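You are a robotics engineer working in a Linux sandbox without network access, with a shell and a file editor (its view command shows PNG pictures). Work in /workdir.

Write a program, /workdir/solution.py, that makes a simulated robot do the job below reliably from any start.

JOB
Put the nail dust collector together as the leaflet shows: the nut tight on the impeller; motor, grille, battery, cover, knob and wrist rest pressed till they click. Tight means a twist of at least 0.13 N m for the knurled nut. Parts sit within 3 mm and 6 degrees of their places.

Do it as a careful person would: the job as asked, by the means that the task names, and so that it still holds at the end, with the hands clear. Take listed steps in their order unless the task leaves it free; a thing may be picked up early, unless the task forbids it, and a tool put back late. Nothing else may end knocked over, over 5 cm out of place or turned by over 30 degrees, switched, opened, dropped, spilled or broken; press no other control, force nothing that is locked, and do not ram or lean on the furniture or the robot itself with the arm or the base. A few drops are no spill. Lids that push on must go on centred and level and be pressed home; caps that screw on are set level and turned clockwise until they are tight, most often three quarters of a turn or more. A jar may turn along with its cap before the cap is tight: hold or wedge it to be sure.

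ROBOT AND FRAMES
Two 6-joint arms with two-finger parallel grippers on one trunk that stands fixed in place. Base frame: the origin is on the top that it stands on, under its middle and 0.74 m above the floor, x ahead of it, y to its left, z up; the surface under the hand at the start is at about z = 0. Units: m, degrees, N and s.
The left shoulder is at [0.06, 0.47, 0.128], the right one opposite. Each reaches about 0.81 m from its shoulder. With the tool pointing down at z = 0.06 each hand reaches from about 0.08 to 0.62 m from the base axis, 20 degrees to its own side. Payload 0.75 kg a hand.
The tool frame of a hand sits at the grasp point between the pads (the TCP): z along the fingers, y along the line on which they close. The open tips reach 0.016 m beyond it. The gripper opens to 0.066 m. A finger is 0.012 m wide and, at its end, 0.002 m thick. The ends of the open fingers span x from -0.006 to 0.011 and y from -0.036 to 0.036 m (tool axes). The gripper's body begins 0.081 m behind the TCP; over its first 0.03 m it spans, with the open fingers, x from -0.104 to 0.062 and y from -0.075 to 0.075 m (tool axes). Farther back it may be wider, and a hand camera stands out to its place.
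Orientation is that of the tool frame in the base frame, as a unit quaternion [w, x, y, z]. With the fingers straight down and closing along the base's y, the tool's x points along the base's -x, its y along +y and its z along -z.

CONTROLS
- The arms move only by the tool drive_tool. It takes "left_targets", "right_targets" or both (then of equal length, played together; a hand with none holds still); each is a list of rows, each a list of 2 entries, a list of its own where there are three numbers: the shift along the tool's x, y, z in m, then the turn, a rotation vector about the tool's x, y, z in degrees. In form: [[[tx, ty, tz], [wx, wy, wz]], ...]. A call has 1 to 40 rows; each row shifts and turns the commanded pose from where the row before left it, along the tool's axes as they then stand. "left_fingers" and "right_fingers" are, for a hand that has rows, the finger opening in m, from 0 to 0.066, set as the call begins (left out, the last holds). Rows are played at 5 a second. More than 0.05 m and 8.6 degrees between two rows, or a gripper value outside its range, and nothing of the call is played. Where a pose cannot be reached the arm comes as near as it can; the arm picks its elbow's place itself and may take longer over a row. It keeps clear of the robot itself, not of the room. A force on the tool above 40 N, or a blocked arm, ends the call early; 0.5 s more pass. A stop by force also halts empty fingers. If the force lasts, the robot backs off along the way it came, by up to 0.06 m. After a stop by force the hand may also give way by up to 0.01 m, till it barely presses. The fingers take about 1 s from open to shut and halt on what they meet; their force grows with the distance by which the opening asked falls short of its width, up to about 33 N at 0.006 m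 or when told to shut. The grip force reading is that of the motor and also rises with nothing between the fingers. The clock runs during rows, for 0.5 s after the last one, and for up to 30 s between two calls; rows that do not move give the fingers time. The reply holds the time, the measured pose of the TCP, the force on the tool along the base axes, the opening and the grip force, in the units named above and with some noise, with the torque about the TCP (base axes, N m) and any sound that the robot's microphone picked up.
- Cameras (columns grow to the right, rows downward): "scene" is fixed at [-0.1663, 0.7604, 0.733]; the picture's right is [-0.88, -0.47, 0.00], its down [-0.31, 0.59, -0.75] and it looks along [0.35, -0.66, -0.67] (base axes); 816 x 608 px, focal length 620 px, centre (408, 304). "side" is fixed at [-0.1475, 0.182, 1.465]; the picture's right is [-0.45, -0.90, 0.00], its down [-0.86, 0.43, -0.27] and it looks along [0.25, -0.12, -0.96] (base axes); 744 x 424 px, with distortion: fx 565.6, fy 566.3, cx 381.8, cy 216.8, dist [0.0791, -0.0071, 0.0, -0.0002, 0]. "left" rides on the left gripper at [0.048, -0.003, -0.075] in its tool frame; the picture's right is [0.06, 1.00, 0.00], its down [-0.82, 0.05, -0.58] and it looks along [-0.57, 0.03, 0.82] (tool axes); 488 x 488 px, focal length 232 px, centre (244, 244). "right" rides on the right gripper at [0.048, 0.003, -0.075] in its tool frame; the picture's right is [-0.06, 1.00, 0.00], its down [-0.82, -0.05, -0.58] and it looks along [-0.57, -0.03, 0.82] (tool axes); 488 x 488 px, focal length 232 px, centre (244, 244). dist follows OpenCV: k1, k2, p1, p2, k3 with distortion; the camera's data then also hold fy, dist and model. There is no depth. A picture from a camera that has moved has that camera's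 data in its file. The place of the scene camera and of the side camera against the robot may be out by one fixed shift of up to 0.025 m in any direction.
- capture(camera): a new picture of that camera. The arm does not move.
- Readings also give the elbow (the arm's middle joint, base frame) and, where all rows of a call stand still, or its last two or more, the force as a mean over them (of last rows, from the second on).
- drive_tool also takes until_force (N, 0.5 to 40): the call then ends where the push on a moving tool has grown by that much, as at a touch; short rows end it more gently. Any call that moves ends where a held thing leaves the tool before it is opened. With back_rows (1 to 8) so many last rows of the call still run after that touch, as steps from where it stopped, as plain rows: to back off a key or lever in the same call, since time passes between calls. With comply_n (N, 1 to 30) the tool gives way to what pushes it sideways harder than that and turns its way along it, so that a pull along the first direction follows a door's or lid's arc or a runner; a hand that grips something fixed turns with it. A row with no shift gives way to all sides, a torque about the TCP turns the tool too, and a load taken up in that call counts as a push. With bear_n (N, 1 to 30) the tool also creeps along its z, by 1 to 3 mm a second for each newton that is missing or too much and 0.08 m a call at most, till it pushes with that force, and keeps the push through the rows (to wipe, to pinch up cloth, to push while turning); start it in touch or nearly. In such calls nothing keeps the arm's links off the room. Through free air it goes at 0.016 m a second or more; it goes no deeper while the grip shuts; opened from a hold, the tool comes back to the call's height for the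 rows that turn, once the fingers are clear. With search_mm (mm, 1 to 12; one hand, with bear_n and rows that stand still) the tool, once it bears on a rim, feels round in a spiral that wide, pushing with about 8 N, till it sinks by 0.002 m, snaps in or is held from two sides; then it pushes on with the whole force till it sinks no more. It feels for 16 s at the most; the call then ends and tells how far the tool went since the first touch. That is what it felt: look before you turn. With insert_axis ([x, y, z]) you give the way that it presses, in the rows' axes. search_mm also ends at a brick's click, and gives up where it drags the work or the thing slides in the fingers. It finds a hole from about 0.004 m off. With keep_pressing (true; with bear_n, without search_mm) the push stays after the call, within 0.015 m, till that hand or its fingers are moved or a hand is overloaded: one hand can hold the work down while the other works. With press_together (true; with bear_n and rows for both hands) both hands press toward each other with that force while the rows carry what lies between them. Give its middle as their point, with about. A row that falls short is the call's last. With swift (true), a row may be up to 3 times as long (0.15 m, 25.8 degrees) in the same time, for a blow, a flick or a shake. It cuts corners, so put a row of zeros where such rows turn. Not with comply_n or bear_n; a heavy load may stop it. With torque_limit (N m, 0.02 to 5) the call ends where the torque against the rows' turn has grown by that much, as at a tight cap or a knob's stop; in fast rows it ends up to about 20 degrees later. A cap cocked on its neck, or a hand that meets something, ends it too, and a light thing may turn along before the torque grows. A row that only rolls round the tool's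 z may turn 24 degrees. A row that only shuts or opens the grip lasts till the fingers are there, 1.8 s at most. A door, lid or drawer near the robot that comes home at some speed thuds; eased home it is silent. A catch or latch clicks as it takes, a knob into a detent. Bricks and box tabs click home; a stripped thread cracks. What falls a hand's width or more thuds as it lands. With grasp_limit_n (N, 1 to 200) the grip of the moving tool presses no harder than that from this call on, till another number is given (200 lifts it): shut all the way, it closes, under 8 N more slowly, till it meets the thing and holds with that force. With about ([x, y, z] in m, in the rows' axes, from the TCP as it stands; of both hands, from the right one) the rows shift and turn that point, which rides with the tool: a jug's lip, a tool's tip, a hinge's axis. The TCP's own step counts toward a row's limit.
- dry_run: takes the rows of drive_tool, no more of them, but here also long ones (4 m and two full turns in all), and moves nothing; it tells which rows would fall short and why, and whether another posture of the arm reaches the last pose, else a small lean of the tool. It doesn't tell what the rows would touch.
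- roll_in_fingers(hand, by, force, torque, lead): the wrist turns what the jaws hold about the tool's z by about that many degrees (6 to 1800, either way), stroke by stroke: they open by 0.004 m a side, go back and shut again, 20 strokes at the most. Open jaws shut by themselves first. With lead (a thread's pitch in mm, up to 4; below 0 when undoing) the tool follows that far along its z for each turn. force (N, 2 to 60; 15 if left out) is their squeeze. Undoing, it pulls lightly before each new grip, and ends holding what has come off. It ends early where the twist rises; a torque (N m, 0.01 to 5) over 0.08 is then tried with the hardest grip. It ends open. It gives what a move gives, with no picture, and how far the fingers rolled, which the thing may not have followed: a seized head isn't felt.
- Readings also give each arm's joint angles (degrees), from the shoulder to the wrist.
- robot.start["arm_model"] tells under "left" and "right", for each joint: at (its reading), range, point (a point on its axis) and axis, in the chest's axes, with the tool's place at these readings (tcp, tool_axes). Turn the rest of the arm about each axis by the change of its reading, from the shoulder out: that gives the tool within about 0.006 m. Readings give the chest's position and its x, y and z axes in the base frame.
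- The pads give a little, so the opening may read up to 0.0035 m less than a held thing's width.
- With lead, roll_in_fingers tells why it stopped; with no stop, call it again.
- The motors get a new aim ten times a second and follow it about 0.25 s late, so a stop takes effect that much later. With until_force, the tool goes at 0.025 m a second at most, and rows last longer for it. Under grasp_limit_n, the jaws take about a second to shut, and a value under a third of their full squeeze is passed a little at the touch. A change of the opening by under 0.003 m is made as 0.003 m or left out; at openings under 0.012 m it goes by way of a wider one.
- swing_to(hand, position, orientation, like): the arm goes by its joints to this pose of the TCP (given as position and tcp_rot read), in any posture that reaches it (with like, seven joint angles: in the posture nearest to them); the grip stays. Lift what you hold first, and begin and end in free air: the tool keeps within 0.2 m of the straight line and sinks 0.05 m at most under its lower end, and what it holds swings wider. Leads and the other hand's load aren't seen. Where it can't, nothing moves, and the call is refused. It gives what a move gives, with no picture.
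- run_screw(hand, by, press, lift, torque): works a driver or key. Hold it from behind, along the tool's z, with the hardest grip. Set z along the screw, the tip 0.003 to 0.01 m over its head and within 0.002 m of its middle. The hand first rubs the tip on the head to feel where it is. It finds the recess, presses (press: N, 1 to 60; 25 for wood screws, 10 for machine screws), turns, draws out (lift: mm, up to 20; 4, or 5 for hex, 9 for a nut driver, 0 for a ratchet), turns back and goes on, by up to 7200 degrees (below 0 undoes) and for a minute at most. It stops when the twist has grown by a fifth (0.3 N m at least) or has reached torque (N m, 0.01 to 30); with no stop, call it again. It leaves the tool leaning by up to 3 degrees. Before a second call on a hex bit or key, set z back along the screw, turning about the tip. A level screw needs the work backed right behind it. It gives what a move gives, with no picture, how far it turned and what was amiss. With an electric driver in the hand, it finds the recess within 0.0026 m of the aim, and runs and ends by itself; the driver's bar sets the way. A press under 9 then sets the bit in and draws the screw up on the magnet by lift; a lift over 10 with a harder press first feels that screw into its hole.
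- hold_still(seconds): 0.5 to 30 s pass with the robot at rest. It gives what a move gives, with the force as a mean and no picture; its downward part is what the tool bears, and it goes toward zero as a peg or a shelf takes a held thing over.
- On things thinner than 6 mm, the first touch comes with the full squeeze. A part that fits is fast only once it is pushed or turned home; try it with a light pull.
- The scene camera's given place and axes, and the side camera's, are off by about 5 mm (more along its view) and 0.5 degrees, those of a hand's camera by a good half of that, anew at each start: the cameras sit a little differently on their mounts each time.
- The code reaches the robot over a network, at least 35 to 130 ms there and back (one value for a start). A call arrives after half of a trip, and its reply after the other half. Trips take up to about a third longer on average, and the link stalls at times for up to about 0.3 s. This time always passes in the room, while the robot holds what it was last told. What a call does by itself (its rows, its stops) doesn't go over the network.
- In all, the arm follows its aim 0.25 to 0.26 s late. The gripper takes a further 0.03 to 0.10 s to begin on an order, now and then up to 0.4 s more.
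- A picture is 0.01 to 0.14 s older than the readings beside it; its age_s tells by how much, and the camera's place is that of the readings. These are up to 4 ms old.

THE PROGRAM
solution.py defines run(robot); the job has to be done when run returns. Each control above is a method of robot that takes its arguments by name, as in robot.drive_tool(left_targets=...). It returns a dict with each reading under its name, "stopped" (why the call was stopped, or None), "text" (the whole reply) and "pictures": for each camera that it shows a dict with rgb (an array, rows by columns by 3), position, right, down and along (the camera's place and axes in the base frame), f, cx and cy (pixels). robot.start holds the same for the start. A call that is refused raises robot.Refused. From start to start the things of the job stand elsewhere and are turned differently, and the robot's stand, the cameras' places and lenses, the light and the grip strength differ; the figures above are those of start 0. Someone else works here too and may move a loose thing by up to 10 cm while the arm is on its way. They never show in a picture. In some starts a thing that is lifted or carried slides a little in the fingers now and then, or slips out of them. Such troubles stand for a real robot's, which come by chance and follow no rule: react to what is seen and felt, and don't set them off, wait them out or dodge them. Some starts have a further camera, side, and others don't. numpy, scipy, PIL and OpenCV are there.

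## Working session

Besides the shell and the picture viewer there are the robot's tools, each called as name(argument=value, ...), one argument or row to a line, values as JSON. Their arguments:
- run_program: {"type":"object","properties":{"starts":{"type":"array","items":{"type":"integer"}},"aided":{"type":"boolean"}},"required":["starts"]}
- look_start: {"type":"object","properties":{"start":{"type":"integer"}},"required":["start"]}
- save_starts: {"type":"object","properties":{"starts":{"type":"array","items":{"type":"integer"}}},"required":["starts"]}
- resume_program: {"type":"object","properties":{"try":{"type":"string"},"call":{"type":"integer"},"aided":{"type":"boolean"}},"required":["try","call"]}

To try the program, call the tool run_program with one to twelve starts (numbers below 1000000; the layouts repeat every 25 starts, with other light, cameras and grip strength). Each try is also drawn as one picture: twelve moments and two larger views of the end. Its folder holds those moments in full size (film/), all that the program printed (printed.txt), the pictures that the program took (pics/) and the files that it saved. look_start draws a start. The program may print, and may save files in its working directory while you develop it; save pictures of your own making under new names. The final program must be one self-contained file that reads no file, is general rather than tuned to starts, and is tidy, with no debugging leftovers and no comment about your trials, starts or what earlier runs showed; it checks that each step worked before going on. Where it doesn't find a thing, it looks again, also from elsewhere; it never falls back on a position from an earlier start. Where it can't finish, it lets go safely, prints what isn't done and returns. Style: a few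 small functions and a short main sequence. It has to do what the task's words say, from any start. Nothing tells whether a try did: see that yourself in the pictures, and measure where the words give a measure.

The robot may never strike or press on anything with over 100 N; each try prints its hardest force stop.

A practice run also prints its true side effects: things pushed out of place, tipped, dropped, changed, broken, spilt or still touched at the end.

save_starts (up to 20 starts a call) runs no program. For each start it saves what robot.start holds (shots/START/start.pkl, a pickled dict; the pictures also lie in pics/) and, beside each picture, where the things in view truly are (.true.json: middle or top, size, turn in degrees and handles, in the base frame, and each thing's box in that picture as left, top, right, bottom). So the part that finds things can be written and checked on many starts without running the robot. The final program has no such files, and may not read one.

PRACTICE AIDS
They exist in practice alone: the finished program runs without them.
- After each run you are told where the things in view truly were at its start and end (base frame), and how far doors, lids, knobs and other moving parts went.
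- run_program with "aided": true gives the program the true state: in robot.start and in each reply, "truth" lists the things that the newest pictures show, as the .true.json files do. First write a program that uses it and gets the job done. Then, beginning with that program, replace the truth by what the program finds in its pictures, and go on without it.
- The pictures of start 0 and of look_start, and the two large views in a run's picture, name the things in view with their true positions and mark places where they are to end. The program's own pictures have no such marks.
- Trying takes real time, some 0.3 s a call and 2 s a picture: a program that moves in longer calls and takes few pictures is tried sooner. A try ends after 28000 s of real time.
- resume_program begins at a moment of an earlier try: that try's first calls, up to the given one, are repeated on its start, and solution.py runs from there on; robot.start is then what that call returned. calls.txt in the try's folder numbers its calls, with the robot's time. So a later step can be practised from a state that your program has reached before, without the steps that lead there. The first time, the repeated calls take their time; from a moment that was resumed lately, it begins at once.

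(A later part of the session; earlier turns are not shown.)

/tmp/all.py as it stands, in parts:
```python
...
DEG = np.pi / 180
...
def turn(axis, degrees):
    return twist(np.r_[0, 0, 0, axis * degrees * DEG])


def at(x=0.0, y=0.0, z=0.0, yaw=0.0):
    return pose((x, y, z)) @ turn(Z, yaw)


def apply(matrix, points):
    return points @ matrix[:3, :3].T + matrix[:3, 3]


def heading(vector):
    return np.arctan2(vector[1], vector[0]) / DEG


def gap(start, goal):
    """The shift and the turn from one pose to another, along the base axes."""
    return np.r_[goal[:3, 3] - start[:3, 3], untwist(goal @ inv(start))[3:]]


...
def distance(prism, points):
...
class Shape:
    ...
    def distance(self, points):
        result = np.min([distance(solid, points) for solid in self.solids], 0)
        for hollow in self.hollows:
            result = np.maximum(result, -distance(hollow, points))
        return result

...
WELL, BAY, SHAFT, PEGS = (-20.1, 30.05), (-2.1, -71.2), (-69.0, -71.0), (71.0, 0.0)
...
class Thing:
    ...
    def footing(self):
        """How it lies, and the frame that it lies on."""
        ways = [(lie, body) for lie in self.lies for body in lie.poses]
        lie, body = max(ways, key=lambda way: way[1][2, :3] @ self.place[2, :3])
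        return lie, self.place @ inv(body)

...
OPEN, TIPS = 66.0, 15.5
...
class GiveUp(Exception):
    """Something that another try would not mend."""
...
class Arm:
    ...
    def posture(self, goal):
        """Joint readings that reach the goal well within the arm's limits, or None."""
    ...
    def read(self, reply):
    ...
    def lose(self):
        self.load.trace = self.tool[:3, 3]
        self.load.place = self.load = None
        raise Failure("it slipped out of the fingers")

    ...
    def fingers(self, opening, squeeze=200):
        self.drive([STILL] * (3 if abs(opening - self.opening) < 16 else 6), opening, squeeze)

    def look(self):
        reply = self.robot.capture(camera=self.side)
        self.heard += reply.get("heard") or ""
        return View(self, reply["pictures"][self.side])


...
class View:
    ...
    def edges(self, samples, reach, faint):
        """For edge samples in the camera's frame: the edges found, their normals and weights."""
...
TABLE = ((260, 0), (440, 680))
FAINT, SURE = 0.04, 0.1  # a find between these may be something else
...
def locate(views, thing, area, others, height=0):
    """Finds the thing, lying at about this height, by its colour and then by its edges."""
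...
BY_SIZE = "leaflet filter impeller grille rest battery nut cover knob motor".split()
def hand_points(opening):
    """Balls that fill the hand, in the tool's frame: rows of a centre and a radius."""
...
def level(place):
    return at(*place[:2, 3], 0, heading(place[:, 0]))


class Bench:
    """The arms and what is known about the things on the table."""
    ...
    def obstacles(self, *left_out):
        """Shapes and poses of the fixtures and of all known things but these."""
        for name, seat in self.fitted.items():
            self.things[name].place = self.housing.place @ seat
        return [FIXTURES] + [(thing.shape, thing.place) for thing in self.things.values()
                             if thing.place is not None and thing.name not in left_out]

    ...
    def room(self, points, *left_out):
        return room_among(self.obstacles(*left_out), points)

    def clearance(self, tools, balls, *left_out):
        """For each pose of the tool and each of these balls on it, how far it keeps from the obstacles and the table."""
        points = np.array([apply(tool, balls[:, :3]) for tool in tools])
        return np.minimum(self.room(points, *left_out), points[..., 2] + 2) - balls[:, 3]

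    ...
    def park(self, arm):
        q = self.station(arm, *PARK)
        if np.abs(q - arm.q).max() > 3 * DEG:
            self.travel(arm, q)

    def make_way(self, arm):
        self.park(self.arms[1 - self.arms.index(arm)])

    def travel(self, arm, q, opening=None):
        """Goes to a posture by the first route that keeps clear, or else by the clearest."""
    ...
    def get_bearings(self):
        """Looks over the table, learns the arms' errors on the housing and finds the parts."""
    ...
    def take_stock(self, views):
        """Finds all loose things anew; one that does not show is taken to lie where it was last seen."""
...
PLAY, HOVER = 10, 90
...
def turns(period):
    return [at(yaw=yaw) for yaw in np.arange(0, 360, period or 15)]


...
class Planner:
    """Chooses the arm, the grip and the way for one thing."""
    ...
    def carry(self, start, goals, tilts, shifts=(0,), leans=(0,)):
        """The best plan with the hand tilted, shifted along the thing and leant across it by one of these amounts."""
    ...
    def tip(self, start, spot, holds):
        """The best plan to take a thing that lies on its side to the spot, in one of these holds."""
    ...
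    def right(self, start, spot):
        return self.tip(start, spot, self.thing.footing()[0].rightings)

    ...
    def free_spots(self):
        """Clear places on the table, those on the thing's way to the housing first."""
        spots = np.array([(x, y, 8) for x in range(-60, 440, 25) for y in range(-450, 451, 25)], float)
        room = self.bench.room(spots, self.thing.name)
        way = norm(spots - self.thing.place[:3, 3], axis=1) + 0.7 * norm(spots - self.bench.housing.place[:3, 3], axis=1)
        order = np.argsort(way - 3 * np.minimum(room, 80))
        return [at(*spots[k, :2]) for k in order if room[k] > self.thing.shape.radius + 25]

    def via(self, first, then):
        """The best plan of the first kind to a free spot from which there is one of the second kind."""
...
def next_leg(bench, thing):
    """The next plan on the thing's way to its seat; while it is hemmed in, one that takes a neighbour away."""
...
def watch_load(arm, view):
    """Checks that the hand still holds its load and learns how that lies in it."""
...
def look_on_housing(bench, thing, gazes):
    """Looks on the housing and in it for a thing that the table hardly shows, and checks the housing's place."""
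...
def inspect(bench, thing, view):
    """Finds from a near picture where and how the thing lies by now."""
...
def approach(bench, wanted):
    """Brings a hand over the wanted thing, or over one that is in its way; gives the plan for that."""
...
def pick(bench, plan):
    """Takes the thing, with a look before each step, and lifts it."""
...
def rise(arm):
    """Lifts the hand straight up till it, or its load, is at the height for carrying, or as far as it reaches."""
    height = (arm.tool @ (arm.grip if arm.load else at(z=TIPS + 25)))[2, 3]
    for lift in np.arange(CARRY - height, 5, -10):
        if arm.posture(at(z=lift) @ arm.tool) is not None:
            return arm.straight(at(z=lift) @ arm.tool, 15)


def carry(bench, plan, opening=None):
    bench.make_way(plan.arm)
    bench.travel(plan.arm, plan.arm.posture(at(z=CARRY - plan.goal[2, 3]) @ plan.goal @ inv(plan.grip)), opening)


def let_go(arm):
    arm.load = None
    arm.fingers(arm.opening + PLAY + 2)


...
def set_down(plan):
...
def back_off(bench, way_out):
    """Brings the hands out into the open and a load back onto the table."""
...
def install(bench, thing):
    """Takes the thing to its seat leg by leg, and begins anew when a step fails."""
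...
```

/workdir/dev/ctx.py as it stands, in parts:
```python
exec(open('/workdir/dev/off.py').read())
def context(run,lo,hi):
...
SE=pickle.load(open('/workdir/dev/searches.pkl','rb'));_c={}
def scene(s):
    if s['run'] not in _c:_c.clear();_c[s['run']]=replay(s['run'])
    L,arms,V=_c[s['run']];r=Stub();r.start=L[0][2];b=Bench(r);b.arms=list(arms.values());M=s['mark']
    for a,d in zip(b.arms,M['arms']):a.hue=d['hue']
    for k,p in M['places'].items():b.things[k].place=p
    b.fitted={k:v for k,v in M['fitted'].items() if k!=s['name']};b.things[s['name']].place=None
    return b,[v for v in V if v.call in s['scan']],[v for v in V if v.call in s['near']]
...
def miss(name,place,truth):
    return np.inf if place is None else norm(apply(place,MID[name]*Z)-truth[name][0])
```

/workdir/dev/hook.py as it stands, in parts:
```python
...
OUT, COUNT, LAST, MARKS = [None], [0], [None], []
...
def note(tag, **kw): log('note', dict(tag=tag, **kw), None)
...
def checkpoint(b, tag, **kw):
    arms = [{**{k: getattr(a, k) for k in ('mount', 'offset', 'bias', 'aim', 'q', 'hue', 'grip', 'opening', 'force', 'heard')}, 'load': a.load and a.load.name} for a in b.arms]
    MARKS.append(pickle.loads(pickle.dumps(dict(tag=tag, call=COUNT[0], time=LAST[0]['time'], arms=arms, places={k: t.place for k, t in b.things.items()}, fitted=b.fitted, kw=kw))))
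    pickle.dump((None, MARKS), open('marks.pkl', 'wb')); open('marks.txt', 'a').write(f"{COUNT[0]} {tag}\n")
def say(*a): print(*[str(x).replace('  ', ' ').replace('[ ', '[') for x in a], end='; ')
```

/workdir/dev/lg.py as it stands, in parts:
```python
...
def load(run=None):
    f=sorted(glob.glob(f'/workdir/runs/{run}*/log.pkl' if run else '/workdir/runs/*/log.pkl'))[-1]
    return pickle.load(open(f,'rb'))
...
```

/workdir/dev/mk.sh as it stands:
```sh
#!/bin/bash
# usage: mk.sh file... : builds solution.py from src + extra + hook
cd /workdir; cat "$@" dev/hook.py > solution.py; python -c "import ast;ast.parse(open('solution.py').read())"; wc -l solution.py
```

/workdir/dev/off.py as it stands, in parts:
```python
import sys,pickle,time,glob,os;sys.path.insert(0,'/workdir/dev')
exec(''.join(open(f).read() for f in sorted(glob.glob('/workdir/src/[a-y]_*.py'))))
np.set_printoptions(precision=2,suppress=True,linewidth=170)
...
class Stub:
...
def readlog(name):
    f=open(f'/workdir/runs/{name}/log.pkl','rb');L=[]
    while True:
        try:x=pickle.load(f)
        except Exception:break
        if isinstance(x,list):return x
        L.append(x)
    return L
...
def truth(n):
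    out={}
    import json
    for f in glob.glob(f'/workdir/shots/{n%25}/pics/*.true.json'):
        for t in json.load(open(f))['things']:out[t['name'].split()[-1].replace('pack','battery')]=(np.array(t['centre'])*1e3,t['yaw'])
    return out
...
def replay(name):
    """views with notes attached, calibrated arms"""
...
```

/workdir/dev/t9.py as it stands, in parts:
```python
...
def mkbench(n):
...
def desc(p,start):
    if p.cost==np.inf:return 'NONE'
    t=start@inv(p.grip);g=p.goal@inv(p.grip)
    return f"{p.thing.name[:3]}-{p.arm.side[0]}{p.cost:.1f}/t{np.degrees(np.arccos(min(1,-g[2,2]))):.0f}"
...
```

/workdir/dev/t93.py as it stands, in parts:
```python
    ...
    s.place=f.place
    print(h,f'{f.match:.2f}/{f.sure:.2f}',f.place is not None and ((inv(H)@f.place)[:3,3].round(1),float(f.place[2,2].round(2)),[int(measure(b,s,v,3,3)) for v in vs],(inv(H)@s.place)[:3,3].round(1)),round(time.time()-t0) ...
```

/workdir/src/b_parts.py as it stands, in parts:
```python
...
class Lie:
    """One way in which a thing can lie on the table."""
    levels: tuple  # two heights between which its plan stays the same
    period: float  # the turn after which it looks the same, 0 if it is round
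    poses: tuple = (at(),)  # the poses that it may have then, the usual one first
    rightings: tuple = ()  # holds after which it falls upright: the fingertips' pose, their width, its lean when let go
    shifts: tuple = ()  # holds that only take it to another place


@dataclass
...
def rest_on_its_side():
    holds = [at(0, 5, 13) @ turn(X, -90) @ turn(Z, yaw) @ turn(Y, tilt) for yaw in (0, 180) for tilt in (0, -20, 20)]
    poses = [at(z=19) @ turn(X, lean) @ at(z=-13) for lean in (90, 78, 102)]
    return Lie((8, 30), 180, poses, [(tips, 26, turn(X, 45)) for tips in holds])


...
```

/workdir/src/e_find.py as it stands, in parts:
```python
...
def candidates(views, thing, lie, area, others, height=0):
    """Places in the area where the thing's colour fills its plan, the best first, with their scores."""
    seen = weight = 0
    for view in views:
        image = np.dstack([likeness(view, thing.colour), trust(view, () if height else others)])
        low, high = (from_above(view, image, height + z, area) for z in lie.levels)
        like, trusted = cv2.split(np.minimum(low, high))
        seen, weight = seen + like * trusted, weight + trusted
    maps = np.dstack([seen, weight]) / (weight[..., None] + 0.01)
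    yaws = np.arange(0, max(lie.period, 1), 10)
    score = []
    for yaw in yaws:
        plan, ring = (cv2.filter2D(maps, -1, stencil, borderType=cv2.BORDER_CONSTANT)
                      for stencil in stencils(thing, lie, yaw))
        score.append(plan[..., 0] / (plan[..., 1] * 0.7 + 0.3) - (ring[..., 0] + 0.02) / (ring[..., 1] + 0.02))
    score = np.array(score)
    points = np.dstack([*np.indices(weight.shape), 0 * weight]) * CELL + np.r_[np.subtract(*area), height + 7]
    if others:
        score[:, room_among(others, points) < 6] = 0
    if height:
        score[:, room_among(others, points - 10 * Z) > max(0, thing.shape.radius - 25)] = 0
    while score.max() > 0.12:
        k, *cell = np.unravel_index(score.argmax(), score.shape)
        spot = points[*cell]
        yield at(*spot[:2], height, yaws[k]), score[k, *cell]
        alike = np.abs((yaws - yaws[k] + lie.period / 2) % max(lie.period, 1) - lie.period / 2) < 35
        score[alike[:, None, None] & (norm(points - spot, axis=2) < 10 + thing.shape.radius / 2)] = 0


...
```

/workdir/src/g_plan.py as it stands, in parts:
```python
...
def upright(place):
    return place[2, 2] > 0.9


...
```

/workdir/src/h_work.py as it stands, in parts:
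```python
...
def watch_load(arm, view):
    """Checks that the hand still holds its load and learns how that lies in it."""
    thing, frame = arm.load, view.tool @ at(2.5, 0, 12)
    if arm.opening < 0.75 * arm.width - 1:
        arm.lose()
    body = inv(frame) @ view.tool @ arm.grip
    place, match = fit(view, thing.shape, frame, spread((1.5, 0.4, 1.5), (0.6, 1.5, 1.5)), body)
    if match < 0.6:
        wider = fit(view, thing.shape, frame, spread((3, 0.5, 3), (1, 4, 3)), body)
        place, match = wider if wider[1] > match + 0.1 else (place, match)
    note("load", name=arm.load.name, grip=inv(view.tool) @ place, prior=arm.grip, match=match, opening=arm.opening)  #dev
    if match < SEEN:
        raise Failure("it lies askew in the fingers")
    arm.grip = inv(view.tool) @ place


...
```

```bash
cd /workdir; cat > dev/t100.py <<'E'
exec(open('/workdir/dev/ctx.py').read())
cv2.setNumThreads(1)
for run in sys.argv[1:]:
    M=pickle.load(open(f'/workdir/runs/{run}/marks.pkl','rb'))[1][0]
    b,V,T=context(run,0,M['call'])
    H=b.housing.place
    for t in b.things.values():t.place=None
    b.housing.place=H;t0=time.process_time()
    b.take_stock(V)
    print(run,len(V),' '.join(f"{n[:3]} {b.things[n].sure:.2f}/{miss(n,b.things[n].place,T):.0f}" for n in BY_SIZE[1:]),'leaf %.2f'%b.things['leaflet'].sure,'restz %.2f'%b.things['rest'].place[2,2],'%.0fs'%(time.process_time()-t0),flush=True)
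E
R=$(ls runs | grep -E '^02[6789]_'); A=$(echo "$R" | awk 'NR%2==0'); B=$(echo "$R" | awk 'NR%2==1'); export OMP_NUM_THREADS=1 OPENBLAS_NUM_THREADS=1; (timeout 560 python dev/t100.py $A > /tmp/p1.txt 2>&1 &) ; timeout 560 python dev/t100.py $B > /tmp/p2.txt 2>&1; sleep 15; cat /tmp/p1.txt /tmp/p2.txt
```

```text
026_start21 22 fil 0.73/4 imp 0.68/7 gri 0.33/7 res 0.42/10 bat 0.26/5 nut 0.59/7 cov 0.35/7 kno 0.30/2 mot 0.13/5 leaf 0.43 restz -0.21 43s
026_start23 22 fil 0.63/4 imp 0.71/3 gri 0.38/3 res 0.32/6 bat 0.39/5 nut 0.70/5 cov 0.37/4 kno 0.41/4 mot 0.22/3 leaf 0.54 restz 1.00 34s
026_start6 22 fil 0.61/12 imp 0.57/13 gri 0.30/15 res 0.49/13 bat 0.31/8 nut 0.57/7 cov 0.24/12 kno 0.45/3 mot 0.29/7 leaf 0.47 restz 1.00 32s
026_start8 22 fil 0.57/4 imp 0.65/5 gri 0.50/6 res 0.56/8 bat 0.31/6 nut 0.62/3 cov 0.26/5 kno 0.48/4 mot 0.20/3 leaf 0.48 restz 1.00 29s
027_start27 22 fil 0.65/2 imp 0.66/7 gri 0.40/8 res 0.39/6 bat 0.27/3 nut 0.51/4 cov 0.40/4 kno 0.47/5 mot 0.15/2 leaf 0.51 restz 1.00 29s
027_start29 22 fil 0.66/2 imp 0.69/5 gri 0.36/7 res 0.58/6 bat 0.19/2 nut 0.67/3 cov 0.35/4 kno 0.23/1 mot 0.21/3 leaf 0.45 restz 1.00 38s
027_start35 22 fil 0.44/4 imp 0.62/2 gri 0.35/5 res 0.51/9 bat 0.34/3 nut 0.70/4 cov 0.31/3 kno 0.51/1 mot 0.25/1 leaf 0.53 restz -0.00 40s
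027_start44 22 fil 0.42/2 imp 0.66/1 gri 0.39/6 res 0.53/6 bat 0.27/4 nut 0.58/4 cov 0.37/6 kno 0.38/3 mot 0.22/4 leaf 0.46 restz 1.00 46s
028_start31 22 fil 0.65/11 imp 0.69/13 gri 0.42/15 res 0.51/13 bat 0.36/9 nut 0.60/7 cov 0.26/11 kno 0.46/3 mot 0.28/6 leaf 0.45 restz 1.00 41s
028_start36 22 fil 0.58/7 imp 0.61/7 gri 0.39/5 res 0.46/10 bat 0.10/10 nut 0.57/10 cov 0.32/11 kno 0.36/9 mot 0.24/10 leaf 0.51 restz 1.00 40s
028_start39 22 fil 0.65/3 imp 0.72/3 gri 0.43/1 res 0.38/7 bat 0.30/5 nut 0.71/1 cov 0.32/2 kno 0.35/2 mot 0.22/3 leaf 0.51 restz 1.00 43s
028_start41 22 fil 0.57/4 imp 0.72/3 gri 0.44/4 res 0.71/6 bat 0.21/8 nut 0.51/4 cov 0.28/5 kno 0.30/7 mot 0.32/3 leaf 0.36 restz 1.00 31s
029_start42 22 fil 0.67/2 imp 0.58/2 gri 0.39/4 res 0.77/3 bat 0.36/3 nut 0.66/3 cov 0.34/2 kno 0.51/2 mot 0.21/2 leaf 0.55 restz 1.00 33s
029_start45 22 fil 0.69/4 imp 0.68/3 gri 0.43/3 res 0.47/5 bat 0.36/4 nut 0.60/1 cov 0.24/5 kno 0.38/2 mot 0.47/6 leaf 0.38 restz 1.00 30s
026_start17 22 fil 0.64/2 imp 0.57/2 gri 0.40/4 res 0.77/3 bat 0.36/1 nut 0.66/3 cov 0.34/2 kno 0.51/2 mot 0.21/2 leaf 0.54 restz 1.00 39s
026_start22 22 fil 0.70/5 imp 0.67/3 gri 0.33/5 res 0.60/10 bat 0.34/5 nut 0.59/5 cov 0.28/5 kno 0.45/5 mot 0.21/5 leaf 0.60 restz 1.00 35s
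026_start24 22 fil 0.66/2 imp 0.65/3 gri 0.41/0 res 0.50/4 bat 0.22/5 nut 0.44/2 cov 0.42/3 kno 0.41/3 mot 0.18/2 leaf 0.44 restz 1.00 35s
026_start7 22 fil 0.44/6 imp 0.56/9 gri 0.56/5 res 0.51/7 bat 0.31/5 nut 0.64/6 cov 0.37/5 kno 0.40/5 mot 0.23/7 leaf 0.43 restz 1.00 29s
027_start26 22 fil 0.66/5 imp 0.61/6 gri 0.36/6 res 0.35/2 bat 0.22/4 nut 0.58/6 cov 0.30/3 kno 0.64/2 mot 0.26/3 leaf 0.37 restz 1.00 31s
027_start28 22 fil 0.74/8 imp 0.62/6 gri 0.38/7 res 0.40/11 bat 0.39/9 nut 0.65/9 cov 0.24/12 kno 0.48/10 mot 0.29/9 leaf 0.47 restz 1.00 42s
027_start34 22 fil 0.68/2 imp 0.77/2 gri 0.39/2 res 0.42/4 bat 0.34/3 nut 0.55/2 cov 0.30/2 kno 0.46/2 mot 0.19/2 leaf 0.50 restz 1.00 39s
027_start38 22 fil 0.67/6 imp 0.61/8 gri 0.32/7 res 0.51/7 bat 0.21/10 nut 0.40/7 cov 0.47/8 kno 0.49/9 mot 0.22/9 leaf 0.39 restz 1.00 42s
028_start30 22 fil 0.74/2 imp 0.65/4 gri 0.37/3 res 0.44/9 bat 0.46/4 nut 0.58/5 cov 0.35/4 kno 0.43/4 mot 0.24/4 leaf 0.70 restz -0.20 44s
028_start33 22 fil 0.55/4 imp 0.66/5 gri 0.42/7 res 0.48/7 bat 0.39/6 nut 0.73/3 cov 0.27/5 kno 0.48/5 mot 0.23/3 leaf 0.38 restz 1.00 40s
028_start37 22 fil 0.68/3 imp 0.70/3 gri 0.34/4 res 0.46/3 bat 0.38/2 nut 0.78/2 cov 0.38/2 kno 0.38/2 mot 0.28/7 leaf 0.16 restz 1.00 37s
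028_start40 22 fil 0.51/6 imp 0.49/7 gri 0.46/7 res 0.58/4 bat 0.22/2 nut 0.53/5 cov 0.25/5 kno 0.39/8 mot 0.36/7 leaf 0.48 restz 1.00 29s
029_start32 22 fil 0.43/7 imp 0.47/8 gri 0.44/5 res 0.50/5 bat 0.22/4 nut 0.60/6 cov 0.44/6 kno 0.53/6 mot 0.24/5 leaf 0.44 restz 1.00 35s
029_start43 22 fil 0.62/5 imp 0.60/5 gri 0.38/5 res 0.83/7 bat 0.23/4 nut 0.55/4 cov 0.32/4 kno 0.21/5 mot 0.16/7 leaf 0.44 restz 1.00 32s
```

```bash
cd /workdir; cat > dev/t101.py <<'E'
exec(open('/workdir/dev/ctx.py').read())
cv2.setNumThreads(1)
def both(V,b,area=TABLE):
    t=b.things['rest'];o=b.obstacles('rest')
    return [locate(V,replace(t,lies=[l]),area,o) for l in t.lies]
for run in sys.argv[1:]:
    Ms=pickle.load(open(f'/workdir/runs/{run}/marks.pkl','rb'))[1]
    b,V,T=context(run,0,Ms[0]['call'])
    s=' '.join(f'{f.match:.2f}/{f.sure:.2f}' for f in both(V,b))
    for M in [M for M in Ms if M['tag']=='rest'][:1]:
        b,V,T=context(run,M['call'],M['call']+6)
        for v in V[:1]:
            s+=' hover '+' '.join(f'{f.match:.2f}/{f.sure:.2f}' for f in both([v],b,(b.things['rest'].place[:2,3],(140,140))))
    print(run,s,flush=True)
E
R=$(ls runs | grep -E '^02[6789]_'); A=$(echo "$R" | awk 'NR%2==0'); B=$(echo "$R" | awk 'NR%2==1'); export OMP_NUM_THREADS=1 OPENBLAS_NUM_THREADS=1; (timeout 560 python dev/t101.py $A > /tmp/p1.txt 2>&1 &) ; timeout 560 python dev/t101.py $B > /tmp/p2.txt 2>&1; sleep 15; cat /tmp/p1.txt /tmp/p2.txt
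```

```text
026_start21 0.68/0.38 0.77/0.42 hover 0.97/0.82 0.55/0.19
026_start23 0.65/0.32 0.55/0.19 hover 0.97/0.70 0.67/0.25
026_start6 0.74/0.49 0.64/0.30 hover 0.97/0.85 0.62/0.24
026_start8 0.82/0.56 0.68/0.35 hover 0.99/0.84 0.54/0.17
027_start27 0.72/0.39 0.60/0.21 hover 0.96/0.72 0.66/0.24
027_start29 0.86/0.58 0.64/0.26
027_start35 0.75/0.51 0.81/0.51 hover 0.96/0.84 0.63/0.27
027_start44 0.81/0.53 0.67/0.27 hover 0.96/0.75 0.52/0.16
028_start31 0.75/0.51 0.63/0.29
028_start36 0.75/0.46 0.67/0.28 hover 0.98/0.86 0.53/0.17
028_start39 0.65/0.38 0.66/0.35 hover 0.98/0.84 0.65/0.29
028_start41 0.94/0.71 0.83/0.53 hover 0.97/0.84 0.53/0.17
029_start42 0.93/0.77 0.70/0.30 hover 0.99/0.89 0.54/0.17
029_start45 0.73/0.47 0.66/0.28 hover 0.98/0.86 0.62/0.23
029_start47 0.89/0.73 0.74/0.36 hover 0.93/0.78 0.50/0.16
029_start49 0.89/0.59 0.73/0.29 hover 0.96/0.71 0.54/0.16
026_start17 0.93/0.77 0.68/0.29 hover 0.99/0.89 0.52/0.16
026_start22 0.81/0.60 0.73/0.34 hover 0.92/0.80 0.53/0.17
026_start24 0.82/0.50 0.71/0.28 hover 0.94/0.68 0.52/0.15
026_start7 0.80/0.51 0.64/0.26 hover 0.98/0.78 0.53/0.16
027_start26 0.66/0.35 0.69/0.29 hover 0.95/0.72 0.54/0.17
027_start28 0.70/0.40 0.70/0.30 hover 0.00/0.00 0.00/0.00
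027_start34 0.68/0.42 0.70/0.35 hover 0.00/0.00 0.00/0.00
027_start38 0.76/0.51 0.73/0.42 hover 0.98/0.87 0.52/0.16
028_start30 0.66/0.36 0.77/0.44 hover 0.97/0.82 0.62/0.25
028_start33 0.76/0.48 0.63/0.31 hover 0.98/0.81 0.53/0.17
028_start37 0.72/0.46 0.76/0.41 hover 0.95/0.82 0.49/0.15
028_start40 0.80/0.58 0.69/0.30 hover 0.98/0.85 0.62/0.23
029_start32 0.78/0.50 0.90/0.50 hover 0.95/0.73 0.52/0.15
029_start43 0.96/0.83 0.87/0.52 hover 0.99/0.90 0.54/0.17
029_start46 0.77/0.49 0.75/0.39 hover 0.98/0.84 0.53/0.19
029_start48 0.69/0.37 0.63/0.25 hover 0.99/0.73 0.54/0.16
```

```bash
cd /workdir; python - <<'E'
import re
def sub(f,a,b):
    s=open(f).read();assert s.count(a)==1,(f,a,s.count(a));open(f,'w').write(s.replace(a,b))
sub('src/b_parts.py','''    shifts: tuple = ()  # holds that only take it to another place
''','''    shifts: tuple = ()  # holds that only take it to another place
    odds: float = 1.0  # less for a way that is rare
''')
sub('src/b_parts.py','[(tips, 26, turn(X, 45)) for tips in holds])','[(tips, 26, turn(X, 45)) for tips in holds], odds=0.6)')
sub('src/e_find.py','yield at(*spot[:2], height, yaws[k]), score[k, *cell]','yield at(*spot[:2], height, yaws[k]), score[k, *cell] * lie.odds')
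sub('src/h_work.py','''    if match < 0.6:
        found = locate([view]''','''    if match < 0.75:
        found = locate([view]''')
E
sed 's#/workdir/src/#/workdir/src_029/#' dev/off.py > /tmp/off_old.py; sed 's#/workdir/dev/off.py#/tmp/off_old.py#' dev/ctx.py > /tmp/ctx_old.py; sed 's#/workdir/dev/ctx.py#/tmp/ctx_old.py#' dev/t100.py > /tmp/t100_old.py; export OMP_NUM_THREADS=1 OPENBLAS_NUM_THREADS=1; (python /tmp/t100_old.py 028_start36 028_start37 026_start21 027_start29 > /tmp/p1.txt 2>&1 &); python dev/t100.py 028_start36 026_start21 028_start30 027_start35; sleep 5; cat /tmp/p1.txt; cat > dev/t102.py <<'E'
exec(open('/workdir/dev/off.py').read())
from collections import defaultdict
D=defaultdict(list)
for run in sys.argv[1:]:
    last=None
    for n,kw,r in readlog(run)[1:]:
        if n=='note' and kw['tag']=='measure':
            if last!='measure':D[kw['name']].append(kw['match'])
        if n=='note':last=kw['tag']
for k in sorted(D):print(k,len(D[k]),np.percentile(D[k],[5,15,30,50,80]).round(2))
E
python dev/t102.py $(ls runs | grep -E '^02[68]_')
```

```text
028_start36 22 fil 0.58/7 imp 0.61/7 gri 0.39/5 res 0.46/10 bat 0.10/10 nut 0.57/10 cov 0.32/11 kno 0.36/9 mot 0.24/10 leaf 0.51 restz 1.00 28s
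026_start21 22 fil 0.73/4 imp 0.68/7 gri 0.33/7 res 0.38/12 bat 0.26/5 nut 0.59/7 cov 0.35/7 kno 0.30/2 mot 0.13/5 leaf 0.43 restz 1.00 26s
028_start30 22 fil 0.74/2 imp 0.65/4 gri 0.37/3 res 0.36/2 bat 0.46/4 nut 0.58/5 cov 0.35/4 kno 0.43/4 mot 0.24/4 leaf 0.70 restz 1.00 28s
027_start35 22 fil 0.44/4 imp 0.62/2 gri 0.35/5 res 0.51/7 bat 0.34/3 nut 0.70/4 cov 0.31/3 kno 0.51/1 mot 0.25/1 leaf 0.53 restz 1.00 30s
028_start36 22 fil 0.58/7 imp 0.61/7 gri 0.39/5 res 0.44/10 bat 0.10/10 nut 0.57/10 cov 0.32/11 kno 0.36/9 mot 0.24/10 leaf 0.51 restz 1.00 26s
028_start37 22 fil 0.68/3 imp 0.70/3 gri 0.34/4 res 0.46/3 bat 0.38/2 nut 0.78/2 cov 0.38/2 kno 0.38/2 mot 0.28/7 leaf 0.16 restz 1.00 24s
026_start21 22 fil 0.69/4 imp 0.67/7 gri 0.33/7 res 0.37/12 bat 0.25/5 nut 0.59/7 cov 0.35/7 kno 0.30/2 mot 0.11/4 leaf 0.43 restz 1.00 25s
027_start29 22 fil 0.64/2 imp 0.66/5 gri 0.36/7 res 0.58/6 bat 0.19/2 nut 0.37/3 cov 0.35/4 kno 0.19/1 mot 0.20/3 leaf 0.45 restz 1.00 29s
battery 15 [0.5  0.52 0.56 0.64 0.77]
cover 17 [0.86 0.88 0.89 0.92 0.96]
filter 15 [0.88 0.9  0.93 0.94 0.95]
grille 18 [0.62 0.63 0.65 0.67 0.72]
impeller 15 [0.81 0.83 0.83 0.84 0.85]
knob 15 [0.75 0.77 0.8  0.84 0.86]
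motor 32 [0.44 0.48 0.52 0.56 0.64]
nut 18 [0.6  0.65 0.68 0.71 0.74]
rest 15 [0.93 0.95 0.97 0.98 0.98]
```

```bash
cd /workdir; cat > dev/t103.py <<'E'
exec(open('/workdir/dev/ctx.py').read())
cv2.setNumThreads(1)
for run in sys.argv[1:]:
    L,arms,V=replay(run);r=Stub();r.start=L[0][2];b=Bench(r);b.arms=list(arms.values())
    Ms=pickle.load(open(f'/workdir/runs/{run}/marks.pkl','rb'))[1];out=[];t0=time.process_time()
    for M in Ms:
        if M['tag'].startswith('over'):continue
        vs=[v for v in V if M['call']<v.call<=M['call']+5 and 'measure' in v.notes][:1]
        for v in vs:
            for a,d in zip(b.arms,M['arms']):a.hue=d['hue']
            for k,p in M['places'].items():b.things[k].place=p
            b.fitted=M['fitted'];n=v.notes['measure'];t=b.things[n['name']];t.place=n['prior'];t.inverted=False
            inspect(b,t,v)
            if t.place is None:out.append(f"{v.call}:{t.name}:NONE({n['match']:.2f})");continue
            g=gap(n['place'],t.place)
            if norm(g[:3])>1.5 or norm(g[3:5])>5*DEG or t.inverted:
                tr=v.truth['things'] if isinstance(v.truth,dict) else v.truth
                T={x['name'].split()[-1].replace('pack','battery'):(np.array(x['centre'])*1e3,) for x in tr or ()}
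                e=(miss(t.name,n['place'],T),miss(t.name,t.place,T)) if t.name in T else (-1,-1)
                out.append(f"{v.call}:{t.name}:m{n['match']:.2f} d{norm(g[:3]):.0f}/{norm(g[3:])/DEG:.0f} err{e[0]:.0f}>{e[1]:.0f}"+' INV'*t.inverted)
    print(run,' | '.join(out),'%.0fs'%(time.process_time()-t0),flush=True)
E
R=$(ls runs | grep -E '^02[6789]_'); A=$(echo "$R" | awk 'NR%2==0'); B=$(echo "$R" | awk 'NR%2==1'); export OMP_NUM_THREADS=1 OPENBLAS_NUM_THREADS=1; (timeout 560 python dev/t103.py $A > /tmp/p1.txt 2>&1 &) ; timeout 560 python dev/t103.py $B > /tmp/p2.txt 2>&1; sleep 15; cat /tmp/p1.txt /tmp/p2.txt
```

```text
026_start21 101:impeller:m0.01 d72/0 err71>6 9s
026_start23 449:rest:m0.05 d62/11 err64>4 9s
Traceback (most recent call last):
  File "/workdir/dev/t103.py", line 20, in <module>
    out.append(f"{v.call}:{t.name}:m{n['match']:.2f} d{norm(g[:3]):.0f}/{norm(g[3:])/DEG:.0f} err{e[0]:.0f}>{e[1]:.0f}"+' INV'*t.inverted)
                                                                                                                        ~~~~~~^~~~~~~~~~~
TypeError: can't multiply sequence by non-int of type 'numpy.bool'
026_start17  9s
026_start22 140:nut:m0.00 d63/0 err58>5 9s
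026_start24  8s
026_start7 364:cover:m0.04 d80/173 err78>7 7s
Traceback (most recent call last):
  File "/workdir/dev/t103.py", line 20, in <module>
    out.append(f"{v.call}:{t.name}:m{n['match']:.2f} d{norm(g[:3]):.0f}/{norm(g[3:])/DEG:.0f} err{e[0]:.0f}>{e[1]:.0f}"+' INV'*t.inverted)
                                                                                                                        ~~~~~~^~~~~~~~~~~
TypeError: can't multiply sequence by non-int of type 'numpy.bool'
```

```bash
cd /workdir; sed -i "s/' INV'\*t.inverted/' INV'*bool(t.inverted)/" dev/t103.py; grep -n "inverted" src/*.py
R=$(ls runs | grep -E '^02[6789]_'); A=$(echo "$R" | awk 'NR%2==0'); B=$(echo "$R" | awk 'NR%2==1'); export OMP_NUM_THREADS=1 OPENBLAS_NUM_THREADS=1; (timeout 560 python dev/t103.py $A > /tmp/p1.txt 2>&1 &) ; timeout 560 python dev/t103.py $B > /tmp/p2.txt 2>&1; sleep 15; cat /tmp/p1.txt /tmp/p2.txt
```

```text
src/b_parts.py:99:    inverted: bool = False
src/g_plan.py:122:        ways = ([self.flip] * self.thing.inverted + [self.move]) if upright(start) else [self.right]
src/g_plan.py:132:    plan = planner.seat(thing.place) if upright(thing.place) and not (thing.aloft() or thing.inverted) else NO_PLAN
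src/h_work.py:103:    thing.inverted = thing.place is not None and upright(thing.place) and shows_holes(view, thing)
src/h_work.py:116:        if stays and thing.inverted == planned.inverted:
src/h_work.py:173:    thing.place, thing.inverted = at(*far * (2 - 2 * END / SWING)) @ thing.place, False
026_start21 101:impeller:m0.01 d72/0 err71>6 11s
026_start23 449:rest:m0.05 d62/11 err64>4 10s
026_start6 55:motor:m0.00 d55/14 err64>6 13s
026_start8  8s
027_start27 447:grille:m0.18 d47/1 err49>3 9s
027_start29 634:filter:m0.12 d80/0 err82>3 7s
027_start35 356:battery:m0.06 d52/4 err52>6 12s
027_start44  9s
028_start31  7s
028_start36 109:impeller:m0.08 d57/0 err63>7 8s
028_start39  8s
028_start41  6s
029_start42  12s
029_start45 371:rest:m0.61 d0/0 err9>9 INV | 414:rest:m0.59 d0/0 err9>9 INV | 436:rest:m0.61 d0/0 err9>9 INV 19s
029_start47  11s
029_start49 485:rest:m0.00 d86/0 err81>6 | 550:rest:m0.06 d32/0 err35>3 10s
026_start17  10s
026_start22 140:nut:m0.00 d63/0 err58>5 12s
026_start24  8s
026_start7 364:cover:m0.04 d80/173 err78>7 8s
027_start26 582:rest:m0.00 d89/1 err85>5 | 672:rest:m0.15 d22/78 err7>4 | 683:rest:m0.00 d23/78 err12>7 | 694:rest:m0.01 d24/78 err11>4 | 705:rest:m0.07 d23/78 err11>7 | 716:rest:m0.01 d24/78 err11>4 14s
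027_start28  9s
027_start34  8s
027_start38 98:impeller:m0.10 d38/0 err42>7 7s
028_start30  7s
028_start33  8s
028_start37  8s
028_start40  9s
029_start32 50:motor:NONE(0.00) | 418:rest:m0.28 d12/0 err9>9 3s
029_start43 55:motor:m0.00 d64/98 err91>3 | 537:rest:m0.96 d0/0 err-1>-1 INV 13s
029_start46  9s
029_start48  10s
```

```bash
cd /workdir; python - <<'E'
def sub(f,a,b):
    s=open(f).read();assert s.count(a)==1,(f,a,s.count(a));open(f,'w').write(s.replace(a,b))
sub('src/g_plan.py','''        ways = ([self.flip] * self.thing.inverted + [self.move]) if upright(start) else [self.right]
        for way in ways:
''','''        ways = [self.flip, self.move] if self.thing.inverted else [self.move if upright(start) else self.right]
        for way in ways:
''')
E
cat > dev/t104.py <<'E'
exec(open('/workdir/dev/ctx.py').read())
cv2.setNumThreads(1)
k=int(sys.argv[1])
for i,s in enumerate(SE):
    if i*2//len(SE)!=k:continue
    b,scan,near=scene(s);t=b.things[s['name']];t0=time.process_time()
    b.take_stock(scan);a=(t.sure,miss(t.name,t.place,s['truth']))
    o=' '.join(f"{n[:3]}:{miss(n,b.things[n].place,s['truth']):.0f}" for n in BY_SIZE[1:] if n not in b.fitted and n!=t.name and n in s['truth'] and miss(n,b.things[n].place,s['truth'])>18)
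    if t.sure<SURE and near:
        it=iter([near,[]]);b.behold=lambda arm,g:next(it)
        look_on_housing(b,t,None)
    print(i,s['run'],s['scan'][0],t.name,s['truth'][t.name][0].round(),'scan %.2f/%.0f'%a,'final %.2f/%.0f'%(t.sure,miss(t.name,t.place,s['truth'])),'z%.1f'%t.place[2,2] if t.place is not None else '',len(near),o,'%.0fs'%(time.process_time()-t0),flush=True)
E
python -c "
import pickle;S=pickle.load(open('/workdir/dev/searches.pkl','rb'));print(len(S),S[0].keys())"
export OMP_NUM_THREADS=1 OPENBLAS_NUM_THREADS=1; (timeout 570 python dev/t104.py 0 > /tmp/p1.txt 2>&1 &) ; timeout 570 python dev/t104.py 1 > /tmp/p2.txt 2>&1; cat /tmp/p1.txt /tmp/p2.txt
```

```text
114 dict_keys(['run', 'scan', 'near', 'name', 'truth', 'mark'])
0 022_start11 334 grille [339. 280.   9.] scan 0.45/7 final 0.45/7 z1.0 0  15s
1 023_start1 329 grille [352. 373.   9.] scan 0.49/6 final 0.49/6 z1.0 0  13s
2 024_start10 64 motor [  68. -165.   12.] scan 0.25/1 final 0.25/1 z-0.5 0  30s
3 024_start10 522 rest [ 509. -152.   13.] scan 0.25/7 final 0.25/7 z1.0 0  8s
4 026_start24 367 grille [365. 302.   9.] scan 0.45/2 final 0.45/2 z1.0 0  13s
5 026_start6 339 grille [285. 397.   9.] scan 0.36/16 final 0.36/16 z1.0 4  14s
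6 027_start26 67 motor [ 162. -200.   12.] scan 0.24/4 final 0.24/4 z-0.5 0  26s
7 027_start26 146 impeller [340. 108.   6.] scan 0.57/5 final 0.57/5 z1.0 0  16s
8 027_start26 216 filter [244.  25.  83.] scan 0.00/inf final 0.50/5 z1.0 4  22s
9 027_start26 401 cover [ 311. -307.    8.] scan 0.01/inf final 0.01/inf  4  13s
10 027_start26 437 cover [ 311. -307.    8.] scan 0.00/inf final 0.00/inf  4  13s
11 027_start26 473 cover [ 311. -307.    8.] scan 0.00/inf final 0.00/inf  4  14s
12 027_start26 552 rest [ 448. -315.   13.] scan 0.35/2 final 0.35/2 z1.0 0 cov:inf 10s
13 027_start26 597 rest [ 365. -360.   13.] scan 0.62/6 final 0.62/6 z1.0 0 cov:inf 10s
14 027_start26 638 rest [ 414. -224.   19.] scan 0.26/3 final 0.26/3 z0.2 0 cov:inf 10s
15 027_start27 64 motor [ 395. -102.   20.] scan 0.17/5 final 0.17/5 z1.0 0  28s
16 027_start27 185 nut [ 293. -409.    5.] scan 0.45/4 final 0.45/4 z1.0 0  15s
17 027_start27 416 grille [361. 177.   9.] scan 0.33/6 final 0.33/6 z1.0 0  14s
18 027_start27 531 cover [ 235. -214.    8.] scan 0.39/5 final 0.39/5 z1.0 0  10s
19 027_start27 614 knob [ 237. -318.    8.] scan 0.64/5 final 0.64/5 z1.0 0  9s
20 027_start28 109 impeller [332. 294.   6.] scan 0.74/8 final 0.74/8 z1.0 0  18s
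21 027_start28 180 nut [478.  97.   5.] scan 0.66/11 final 0.66/11 z1.0 0  17s
22 027_start28 426 battery [ 95. -30.  21.] scan 0.36/8 final 0.36/8 z1.0 0  15s
23 027_start28 490 cover [ 320. -196.    8.] scan 0.23/11 final 0.23/11 z1.0 0  14s
24 027_start28 578 knob [220.  19.  78.] scan 0.03/inf final 0.03/inf  4  10s
25 027_start29 67 motor [ 209. -276.   20.] scan 0.37/3 final 0.37/3 z1.0 0  35s
26 027_start29 172 nut [ 91. -93.   5.] scan 0.54/3 final 0.54/3 z1.0 0  17s
27 027_start29 676 grille [280. 320.   9.] scan 0.34/5 final 0.34/5 z1.0 0  13s
28 027_start29 806 knob [  35. -189.    8.] scan 0.35/2 final 0.35/2 z1.0 0  7s
29 027_start29 925 knob [  35. -208.    8.] scan 0.38/2 final 0.38/2 z1.0 4  7s
30 027_start29 1058 knob [  34. -192.    8.] scan 0.44/1 final 0.44/1 z1.0 4  10s
31 027_start34 69 motor [ 340. -224.   12.] scan 0.37/3 final 0.37/3 z-0.5 0  27s
32 027_start34 137 motor [ 291. -261.   20.] scan 0.38/2 final 0.38/2 z1.0 4  25s
33 027_start34 261 filter [258.  74.  83.] scan 0.00/inf final 0.51/2 z1.0 4  22s
57 027_start35 572 rest [ 444. -345.   13.] scan 0.42/7 final 0.42/7 z1.0 0 kno:inf 9s
58 027_start38 65 motor [ 249. -401.   15.] scan 0.22/12 final 0.22/12 z-0.1 0  28s
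59 027_start38 113 impeller [294. 172.   6.] scan 0.65/7 final 0.65/7 z1.0 0  28s
60 027_start38 183 filter [190.  42.  73.] scan 0.00/inf final 0.55/7 z1.0 4  35s
61 027_start38 282 grille [341. 211.   9.] scan 0.39/7 final 0.39/7 z1.0 0  24s
62 027_start38 350 battery [ 221. -337.   21.] scan 0.21/10 final 0.21/10 z1.0 0  21s
63 027_start44 64 motor [ 305. -340.   12.] scan 0.21/4 final 0.21/4 z-0.5 0  25s
64 027_start44 153 impeller [295. -55.  53.] scan 0.00/inf final 0.60/3 z1.0 4  20s
65 027_start44 280 grille [430. 159.   9.] scan 0.43/6 final 0.43/6 z1.0 0  16s
66 027_start44 448 cover [ 302. -259.   11.] scan 0.32/4 final 0.32/4 z1.0 0  11s
67 027_start44 503 knob [ 303. -257.    8.] scan 0.53/5 final 0.53/5 z1.0 0  8s
68 027_start44 543 knob [ 247. -141.   78.] scan 0.04/308 final 0.39/2 z1.0 4  10s
69 027_start44 579 knob [ 247. -141.   78.] scan 0.04/inf final 0.04/inf  0  9s
70 028_start31 93 motor [290.  30.  27.] scan 0.04/376 final 0.04/376 z-0.5 0  25s
71 028_start33 399 grille [429. 430.   9.] scan 0.36/6 final 0.36/6 z1.0 4  15s
72 029_start32 53 motor [432. -91.  15.] scan 0.10/11 final 0.10/11 z-0.5 4  30s
73 029_start32 91 motor [432. -91.  15.] scan 0.06/7 final 0.08/210 z-0.3 4  58s
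74 029_start32 127 motor [432. -91.  15.] scan 0.20/7 final 0.20/7 z-0.1 4  26s
75 029_start32 183 grille [344. 224.   9.] scan 0.36/6 final 0.36/6 z1.0 0  31s
76 029_start32 224 grille [355. 126.  16.] scan 0.32/7 final 0.32/7 z1.0 0 mot:269 31s
77 029_start32 362 rest [ 520. -130.   20.] scan 0.26/8 final 0.26/8 z1.0 0  28s
78 029_start32 388 rest [ 520. -130.   20.] scan 0.22/12 final 0.22/12 z1.0 0 mot:21 27s
79 029_start32 461 rest [368. -95.  90.] scan 0.00/inf final 0.78/8 z1.0 4 mot:20 31s
```

```bash
cd /workdir; cat > dev/t105.py <<'E'
exec(open('/workdir/dev/t9.py').read().split("if __name__")[0])
rng=np.random.default_rng(int(sys.argv[1]))
O='motor impeller nut filter grille battery cover knob rest'.split()
def plan(b,t):
    s=''
    for k in range(6):
        try:p=next_leg(b,t)
        except (GiveUp,Failure):return s+'NONE'
        s+=desc(p,p.thing.place)+f':{p.aim}{p.width:.0f}'
        if p.aim=="seat":break
        s+=f'>({p.goal[0,3]:.0f},{p.goal[1,3]:.0f}) ';p.thing.place=level(p.goal) if p.goal[2,2]>.5 else p.goal;p.thing.inverted=False
    return s
for i in range(int(sys.argv[2])):
    n=rng.integers(25);b=mkbench(n);kind=['inv','side','wall','well'][i%4];t=b.things['rest' if i%4<2 else 'motor']
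    if i%4<2:
        for m in O[:8]:b.fitted[m]=b.things[m].seat
    while True:
        body=t.lies[1 if kind=='side' else 0].poses[0]
        P=at(*(b.housing.place[:2,3]+rng.uniform(-250,150,2)),0,rng.uniform(0,360))@body
        if kind=='well':P=b.housing.place@at(*(WELL+rng.uniform(-18,18,2)),12,rng.uniform(0,360))@body;break
        g=b.room(apply(P,t.shape.edges[:,:3]),t.name).min()
        h=b.housing.shape.distance(apply(inv(b.housing.place)@P,t.shape.edges[:,:3])).min()
        if g>0 and b.room(P[None,:3,3]+5*Z,t.name).min()>5 and (kind!='wall' or h<3):break
    t.place=P;t.inverted=kind=='inv';t0=time.time();s=plan(b,t)
    print(n,kind,(P[:2,3]-b.housing.place[:2,3]).round(),round(heading(P[:,0])),s,'%.0fs'%(time.time()-t0),flush=True)
E
export OMP_NUM_THREADS=1 OPENBLAS_NUM_THREADS=1; (timeout 400 python dev/t105.py 0 16 > /tmp/p1.txt 2>&1 &) ; timeout 400 python dev/t105.py 1 16 > /tmp/p2.txt 2>&1; cat /tmp/p1.txt /tmp/p2.txt
```

```text
21 inv [-142. -234.] 6 res-r8.1/t0:over38>(193,-175) res-r2.4/t12:seat38 2s
15 side [  86. -241.] -51 res-r4.1/t48:aside26>(365,-350) res-r0.2/t0:seat38 3s
13 wall [ 30. 123.] 168 mot-l22.2/t27:aside6>(90,150) mot-l8.7/t50:aside29>(65,150) mot-l4.4/t0:seat29 17s
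0 well [-15.  19.] 170 mot-r15.2/t37:aside29>(115,-100) mot-r4.9/t0:seat29 14s
9 inv [ 105. -160.] 45 res-r6.9/t0:over38>(272,-264) res-r1.6/t12:seat38 1s
22 side [ 138. -115.] -161 res-r5.5/t45:aside26>(415,-225) res-r1.7/t12:seat38 2s
5 wall [-109. -119.] 178 mot-r13.6/t20:aside29>(140,-125) mot-r7.9/t35:aside29>(115,-125) mot-r4.9/t12:seat29 24s
14 well [-3. 27.] 75 mot-l13.3/t50:aside29>(290,275) mot-l4.4/t0:seat29 13s
7 inv [-160. -105.] 150 res-r6.0/t0:over38>(22,-161) res-r0.3/t0:seat38 3s
19 side [ -41. -216.] 147 res-r3.8/t48:aside26>(265,-325) res-r0.2/t0:seat38 3s
4 wall [108. -50.] 131 mot-r14.7/t30:aside6>(315,-25) mot-r9.9/t37:aside29>(315,-75) mot-r5.1/t0:seat29 19s
0 well [-8.  8.] -39 mot-r13.2/t35:aside29>(115,-100) mot-r4.9/t0:seat29 18s
22 inv [ -15. -201.] -24 res-r7.4/t0:over38>(368,-225) res-r1.8/t12:seat38 2s
1 side [  -4. -237.] -104 res-r3.8/t45:aside26>(265,-275) res-r0.2/t0:seat38 3s
15 wall [-38. 144.] 78 mot-l10.7/t20:aside29>(315,100) mot-l9.2/t50:aside29>(315,100) mot-l5.3/t12:seat29 17s
14 well [-25.  25.] 42 mot-l13.7/t50:aside29>(290,275) mot-l4.4/t0:seat29 14s
11 inv [ 130. -192.] -18 res-r6.0/t0:over38>(354,-207) res-r0.4/t0:seat38 1s
12 side [-114.  -75.] -62 NONE 0s
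6 wall [109.  89.] 139 mot-l12.3/t27:aside6>(315,225) mot-l8.9/t35:aside29>(315,225) mot-l4.5/t0:seat29 13s
10 well [-42.  37.] -157 mot-r13.8/t50:aside29>(140,-125) mot-r4.4/t0:seat29 14s
19 inv [-184. -100.] 114 res-r5.7/t0:over38>(22,-161) res-r0.3/t0:seat38 1s
20 side [  19. -189.] 143 res-r3.9/t48:aside26>(265,-275) res-r0.1/t0:seat38 2s
12 wall [-137.  -17.] 170 mot-l12.4/t20:aside29>(140,0) mot-r9.9/t35:aside29>(140,0) mot-l4.4/t0:seat29 29s
0 well [-12.  56.] 68 mot-r12.2/t35:aside29>(115,-50) mot-r5.0/t0:seat29 16s
8 inv [-190.  136.] 145 res-l8.0/t0:over38>(137,225) res-l1.9/t12:seat38 3s
12 side [-141.   98.] 45 res-l6.1/t48:aside26>(115,175) res-l1.9/t12:seat38 2s
24 wall [ 76. 124.] -172 mot-l11.3/t27:aside6>(365,250) mot-l8.3/t50:aside29>(365,250) mot-l4.4/t0:seat29 20s
18 well [-15.   9.] -85 mot-l10.7/t35:aside29>(290,125) mot-l4.5/t0:seat29 17s
19 inv [-211.   46.] -126 res-r5.7/t0:over38>(22,-161) res-r0.3/t0:seat38 3s
7 side [ -13. -248.] 155 res-r3.7/t48:aside26>(290,-325) res-r0.2/t0:seat38 3s
18 wall [-112.  139.] 112 mot-l10.3/t50:aside29>(290,125) mot-l4.5/t0:seat29 14s
17 well [-24.  22.] -90 mot-l11.6/t35:aside29>(140,-100) mot-r4.4/t0:seat29 17s
```

```bash
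cd /workdir; cat > dev/x_flip.py <<'E'


# dev: practises rare recoveries
FORCE = [False]
_holes, _over = shows_holes, turn_over
def shows_holes(view, thing): return FORCE[0] and thing.name == 'rest' or _holes(view, thing)
def turn_over(arm, thing):
    FORCE[0] = False
    say('over from', COUNT[0]); _over(arm, thing); say('opening', round(arm.opening, 1), round(arm.squeeze, 1)); arm.look()
def legs(bench, thing, n=5):
    way_out, trouble, bench.searches = None, False, 0
    for _ in range(n):
        try:
            if trouble:
                back_off(bench, way_out); trouble = False
            checkpoint(bench, thing.name)
            plan = approach(bench, thing)
            say("\n" + plan.thing.name, plan.arm.side[0], round(plan.cost, 1), plan.aim, plan.width, 'call', COUNT[0], 'z', thing.place[2, 2].round(1), 'inv', thing.inverted)
            if plan.aim == 'seat': return plan
            way_out = plan._replace(aim="aside")
            pick(bench, plan); carry(bench, plan); watch_load(plan.arm, plan.arm.look()); set_down(plan)
        except Failure as failure:
            print(f"Trouble with the {thing.name}: {failure}."); trouble = True
    back_off(bench, way_out)
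    raise GiveUp('legs')
def fall(bench, plan, goals):
    arm = plan.arm
    for goal in goals:
        tool = goal @ inv(plan.grip)
        q = arm.posture(tool)
        if q is not None and abs(q[3]) < 70 * DEG and bench.clearance([tool], hand_points(OPEN), plan.thing.name).min() > 8:
            break
    else:
        say('no goal'); return
    pick(bench, plan)
    bench.travel(arm, q); arm.fingers(arm.opening + 16); say('\nDROP', COUNT[0], goal[:3, 3].round())
    with suppress(Failure): arm.lose()
    rise(arm)
def guarded(bench, f):
    try: f()
    except (Failure, GiveUp, bench.arms[0].robot.Refused) as failure:
        print(f"Not done: ({failure}).")
        bench.lost = False
        for arm in bench.arms:
            arm.heard = ""
            with suppress(Failure, arm.robot.Refused):
                let_go(arm); rise(arm); bench.park(arm)
def run(robot):
    bench = Bench(robot)
    rng = np.random.default_rng(int(robot.start['pictures']['left']['rgb'].sum()))
    bench.get_bearings()
    note("cal", o=[a.offset for a in bench.arms], m=[a.mount for a in bench.arms], H=bench.housing.place)
    rest, motor = bench.things['rest'], bench.things['motor']
    def flips():
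        FORCE[0] = True
        legs(bench, rest, 4)
    def side():
        plan = approach(bench, rest)
        if plan.aim != 'seat': return
        fall(bench, plan, (spot @ spin @ at(z=88) @ turn(X, 82) for spot in Planner(bench, rest).free_spots()[:40] for spin in turns(30)))
        legs(bench, rest, 4)
    def shaft():
        approach(bench, motor)
        P = Planner(bench, motor); holds = [h for h in motor.footing()[0].shifts if h[1] < 10]
        plan = P.via(lambda s, g: P.tip(s, g, holds), lambda goal: P.right(goal, level(goal)))
        if plan.arm:
            bench.make_way(plan.arm); bench.travel(plan.arm, plan.arm.posture(motor.place @ inv(plan.grip) @ at(z=-HOVER)), OPEN)
            inspect(bench, motor, plan.arm.look()); say('\nSHAFT', COUNT[0])
            pick(bench, plan); say('opening', plan.arm.opening); carry(bench, plan); watch_load(plan.arm, plan.arm.look()); set_down(plan)
    def well():
        plan = legs(bench, motor)
        off = rng.normal(0, 12, 2)
        fall(bench, plan, (at(*off) @ at(z=rng.uniform(60, 100)) @ plan.goal for _ in range(5)))
        install(bench, motor)
    for f in (flips, side, shaft, well):
        guarded(bench, f)
    for arm in bench.arms:
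        bench.park(arm)
E
dev/mk.sh src/[a-i]*.py dev/x_flip.py
```

```text
1785 solution.py
```

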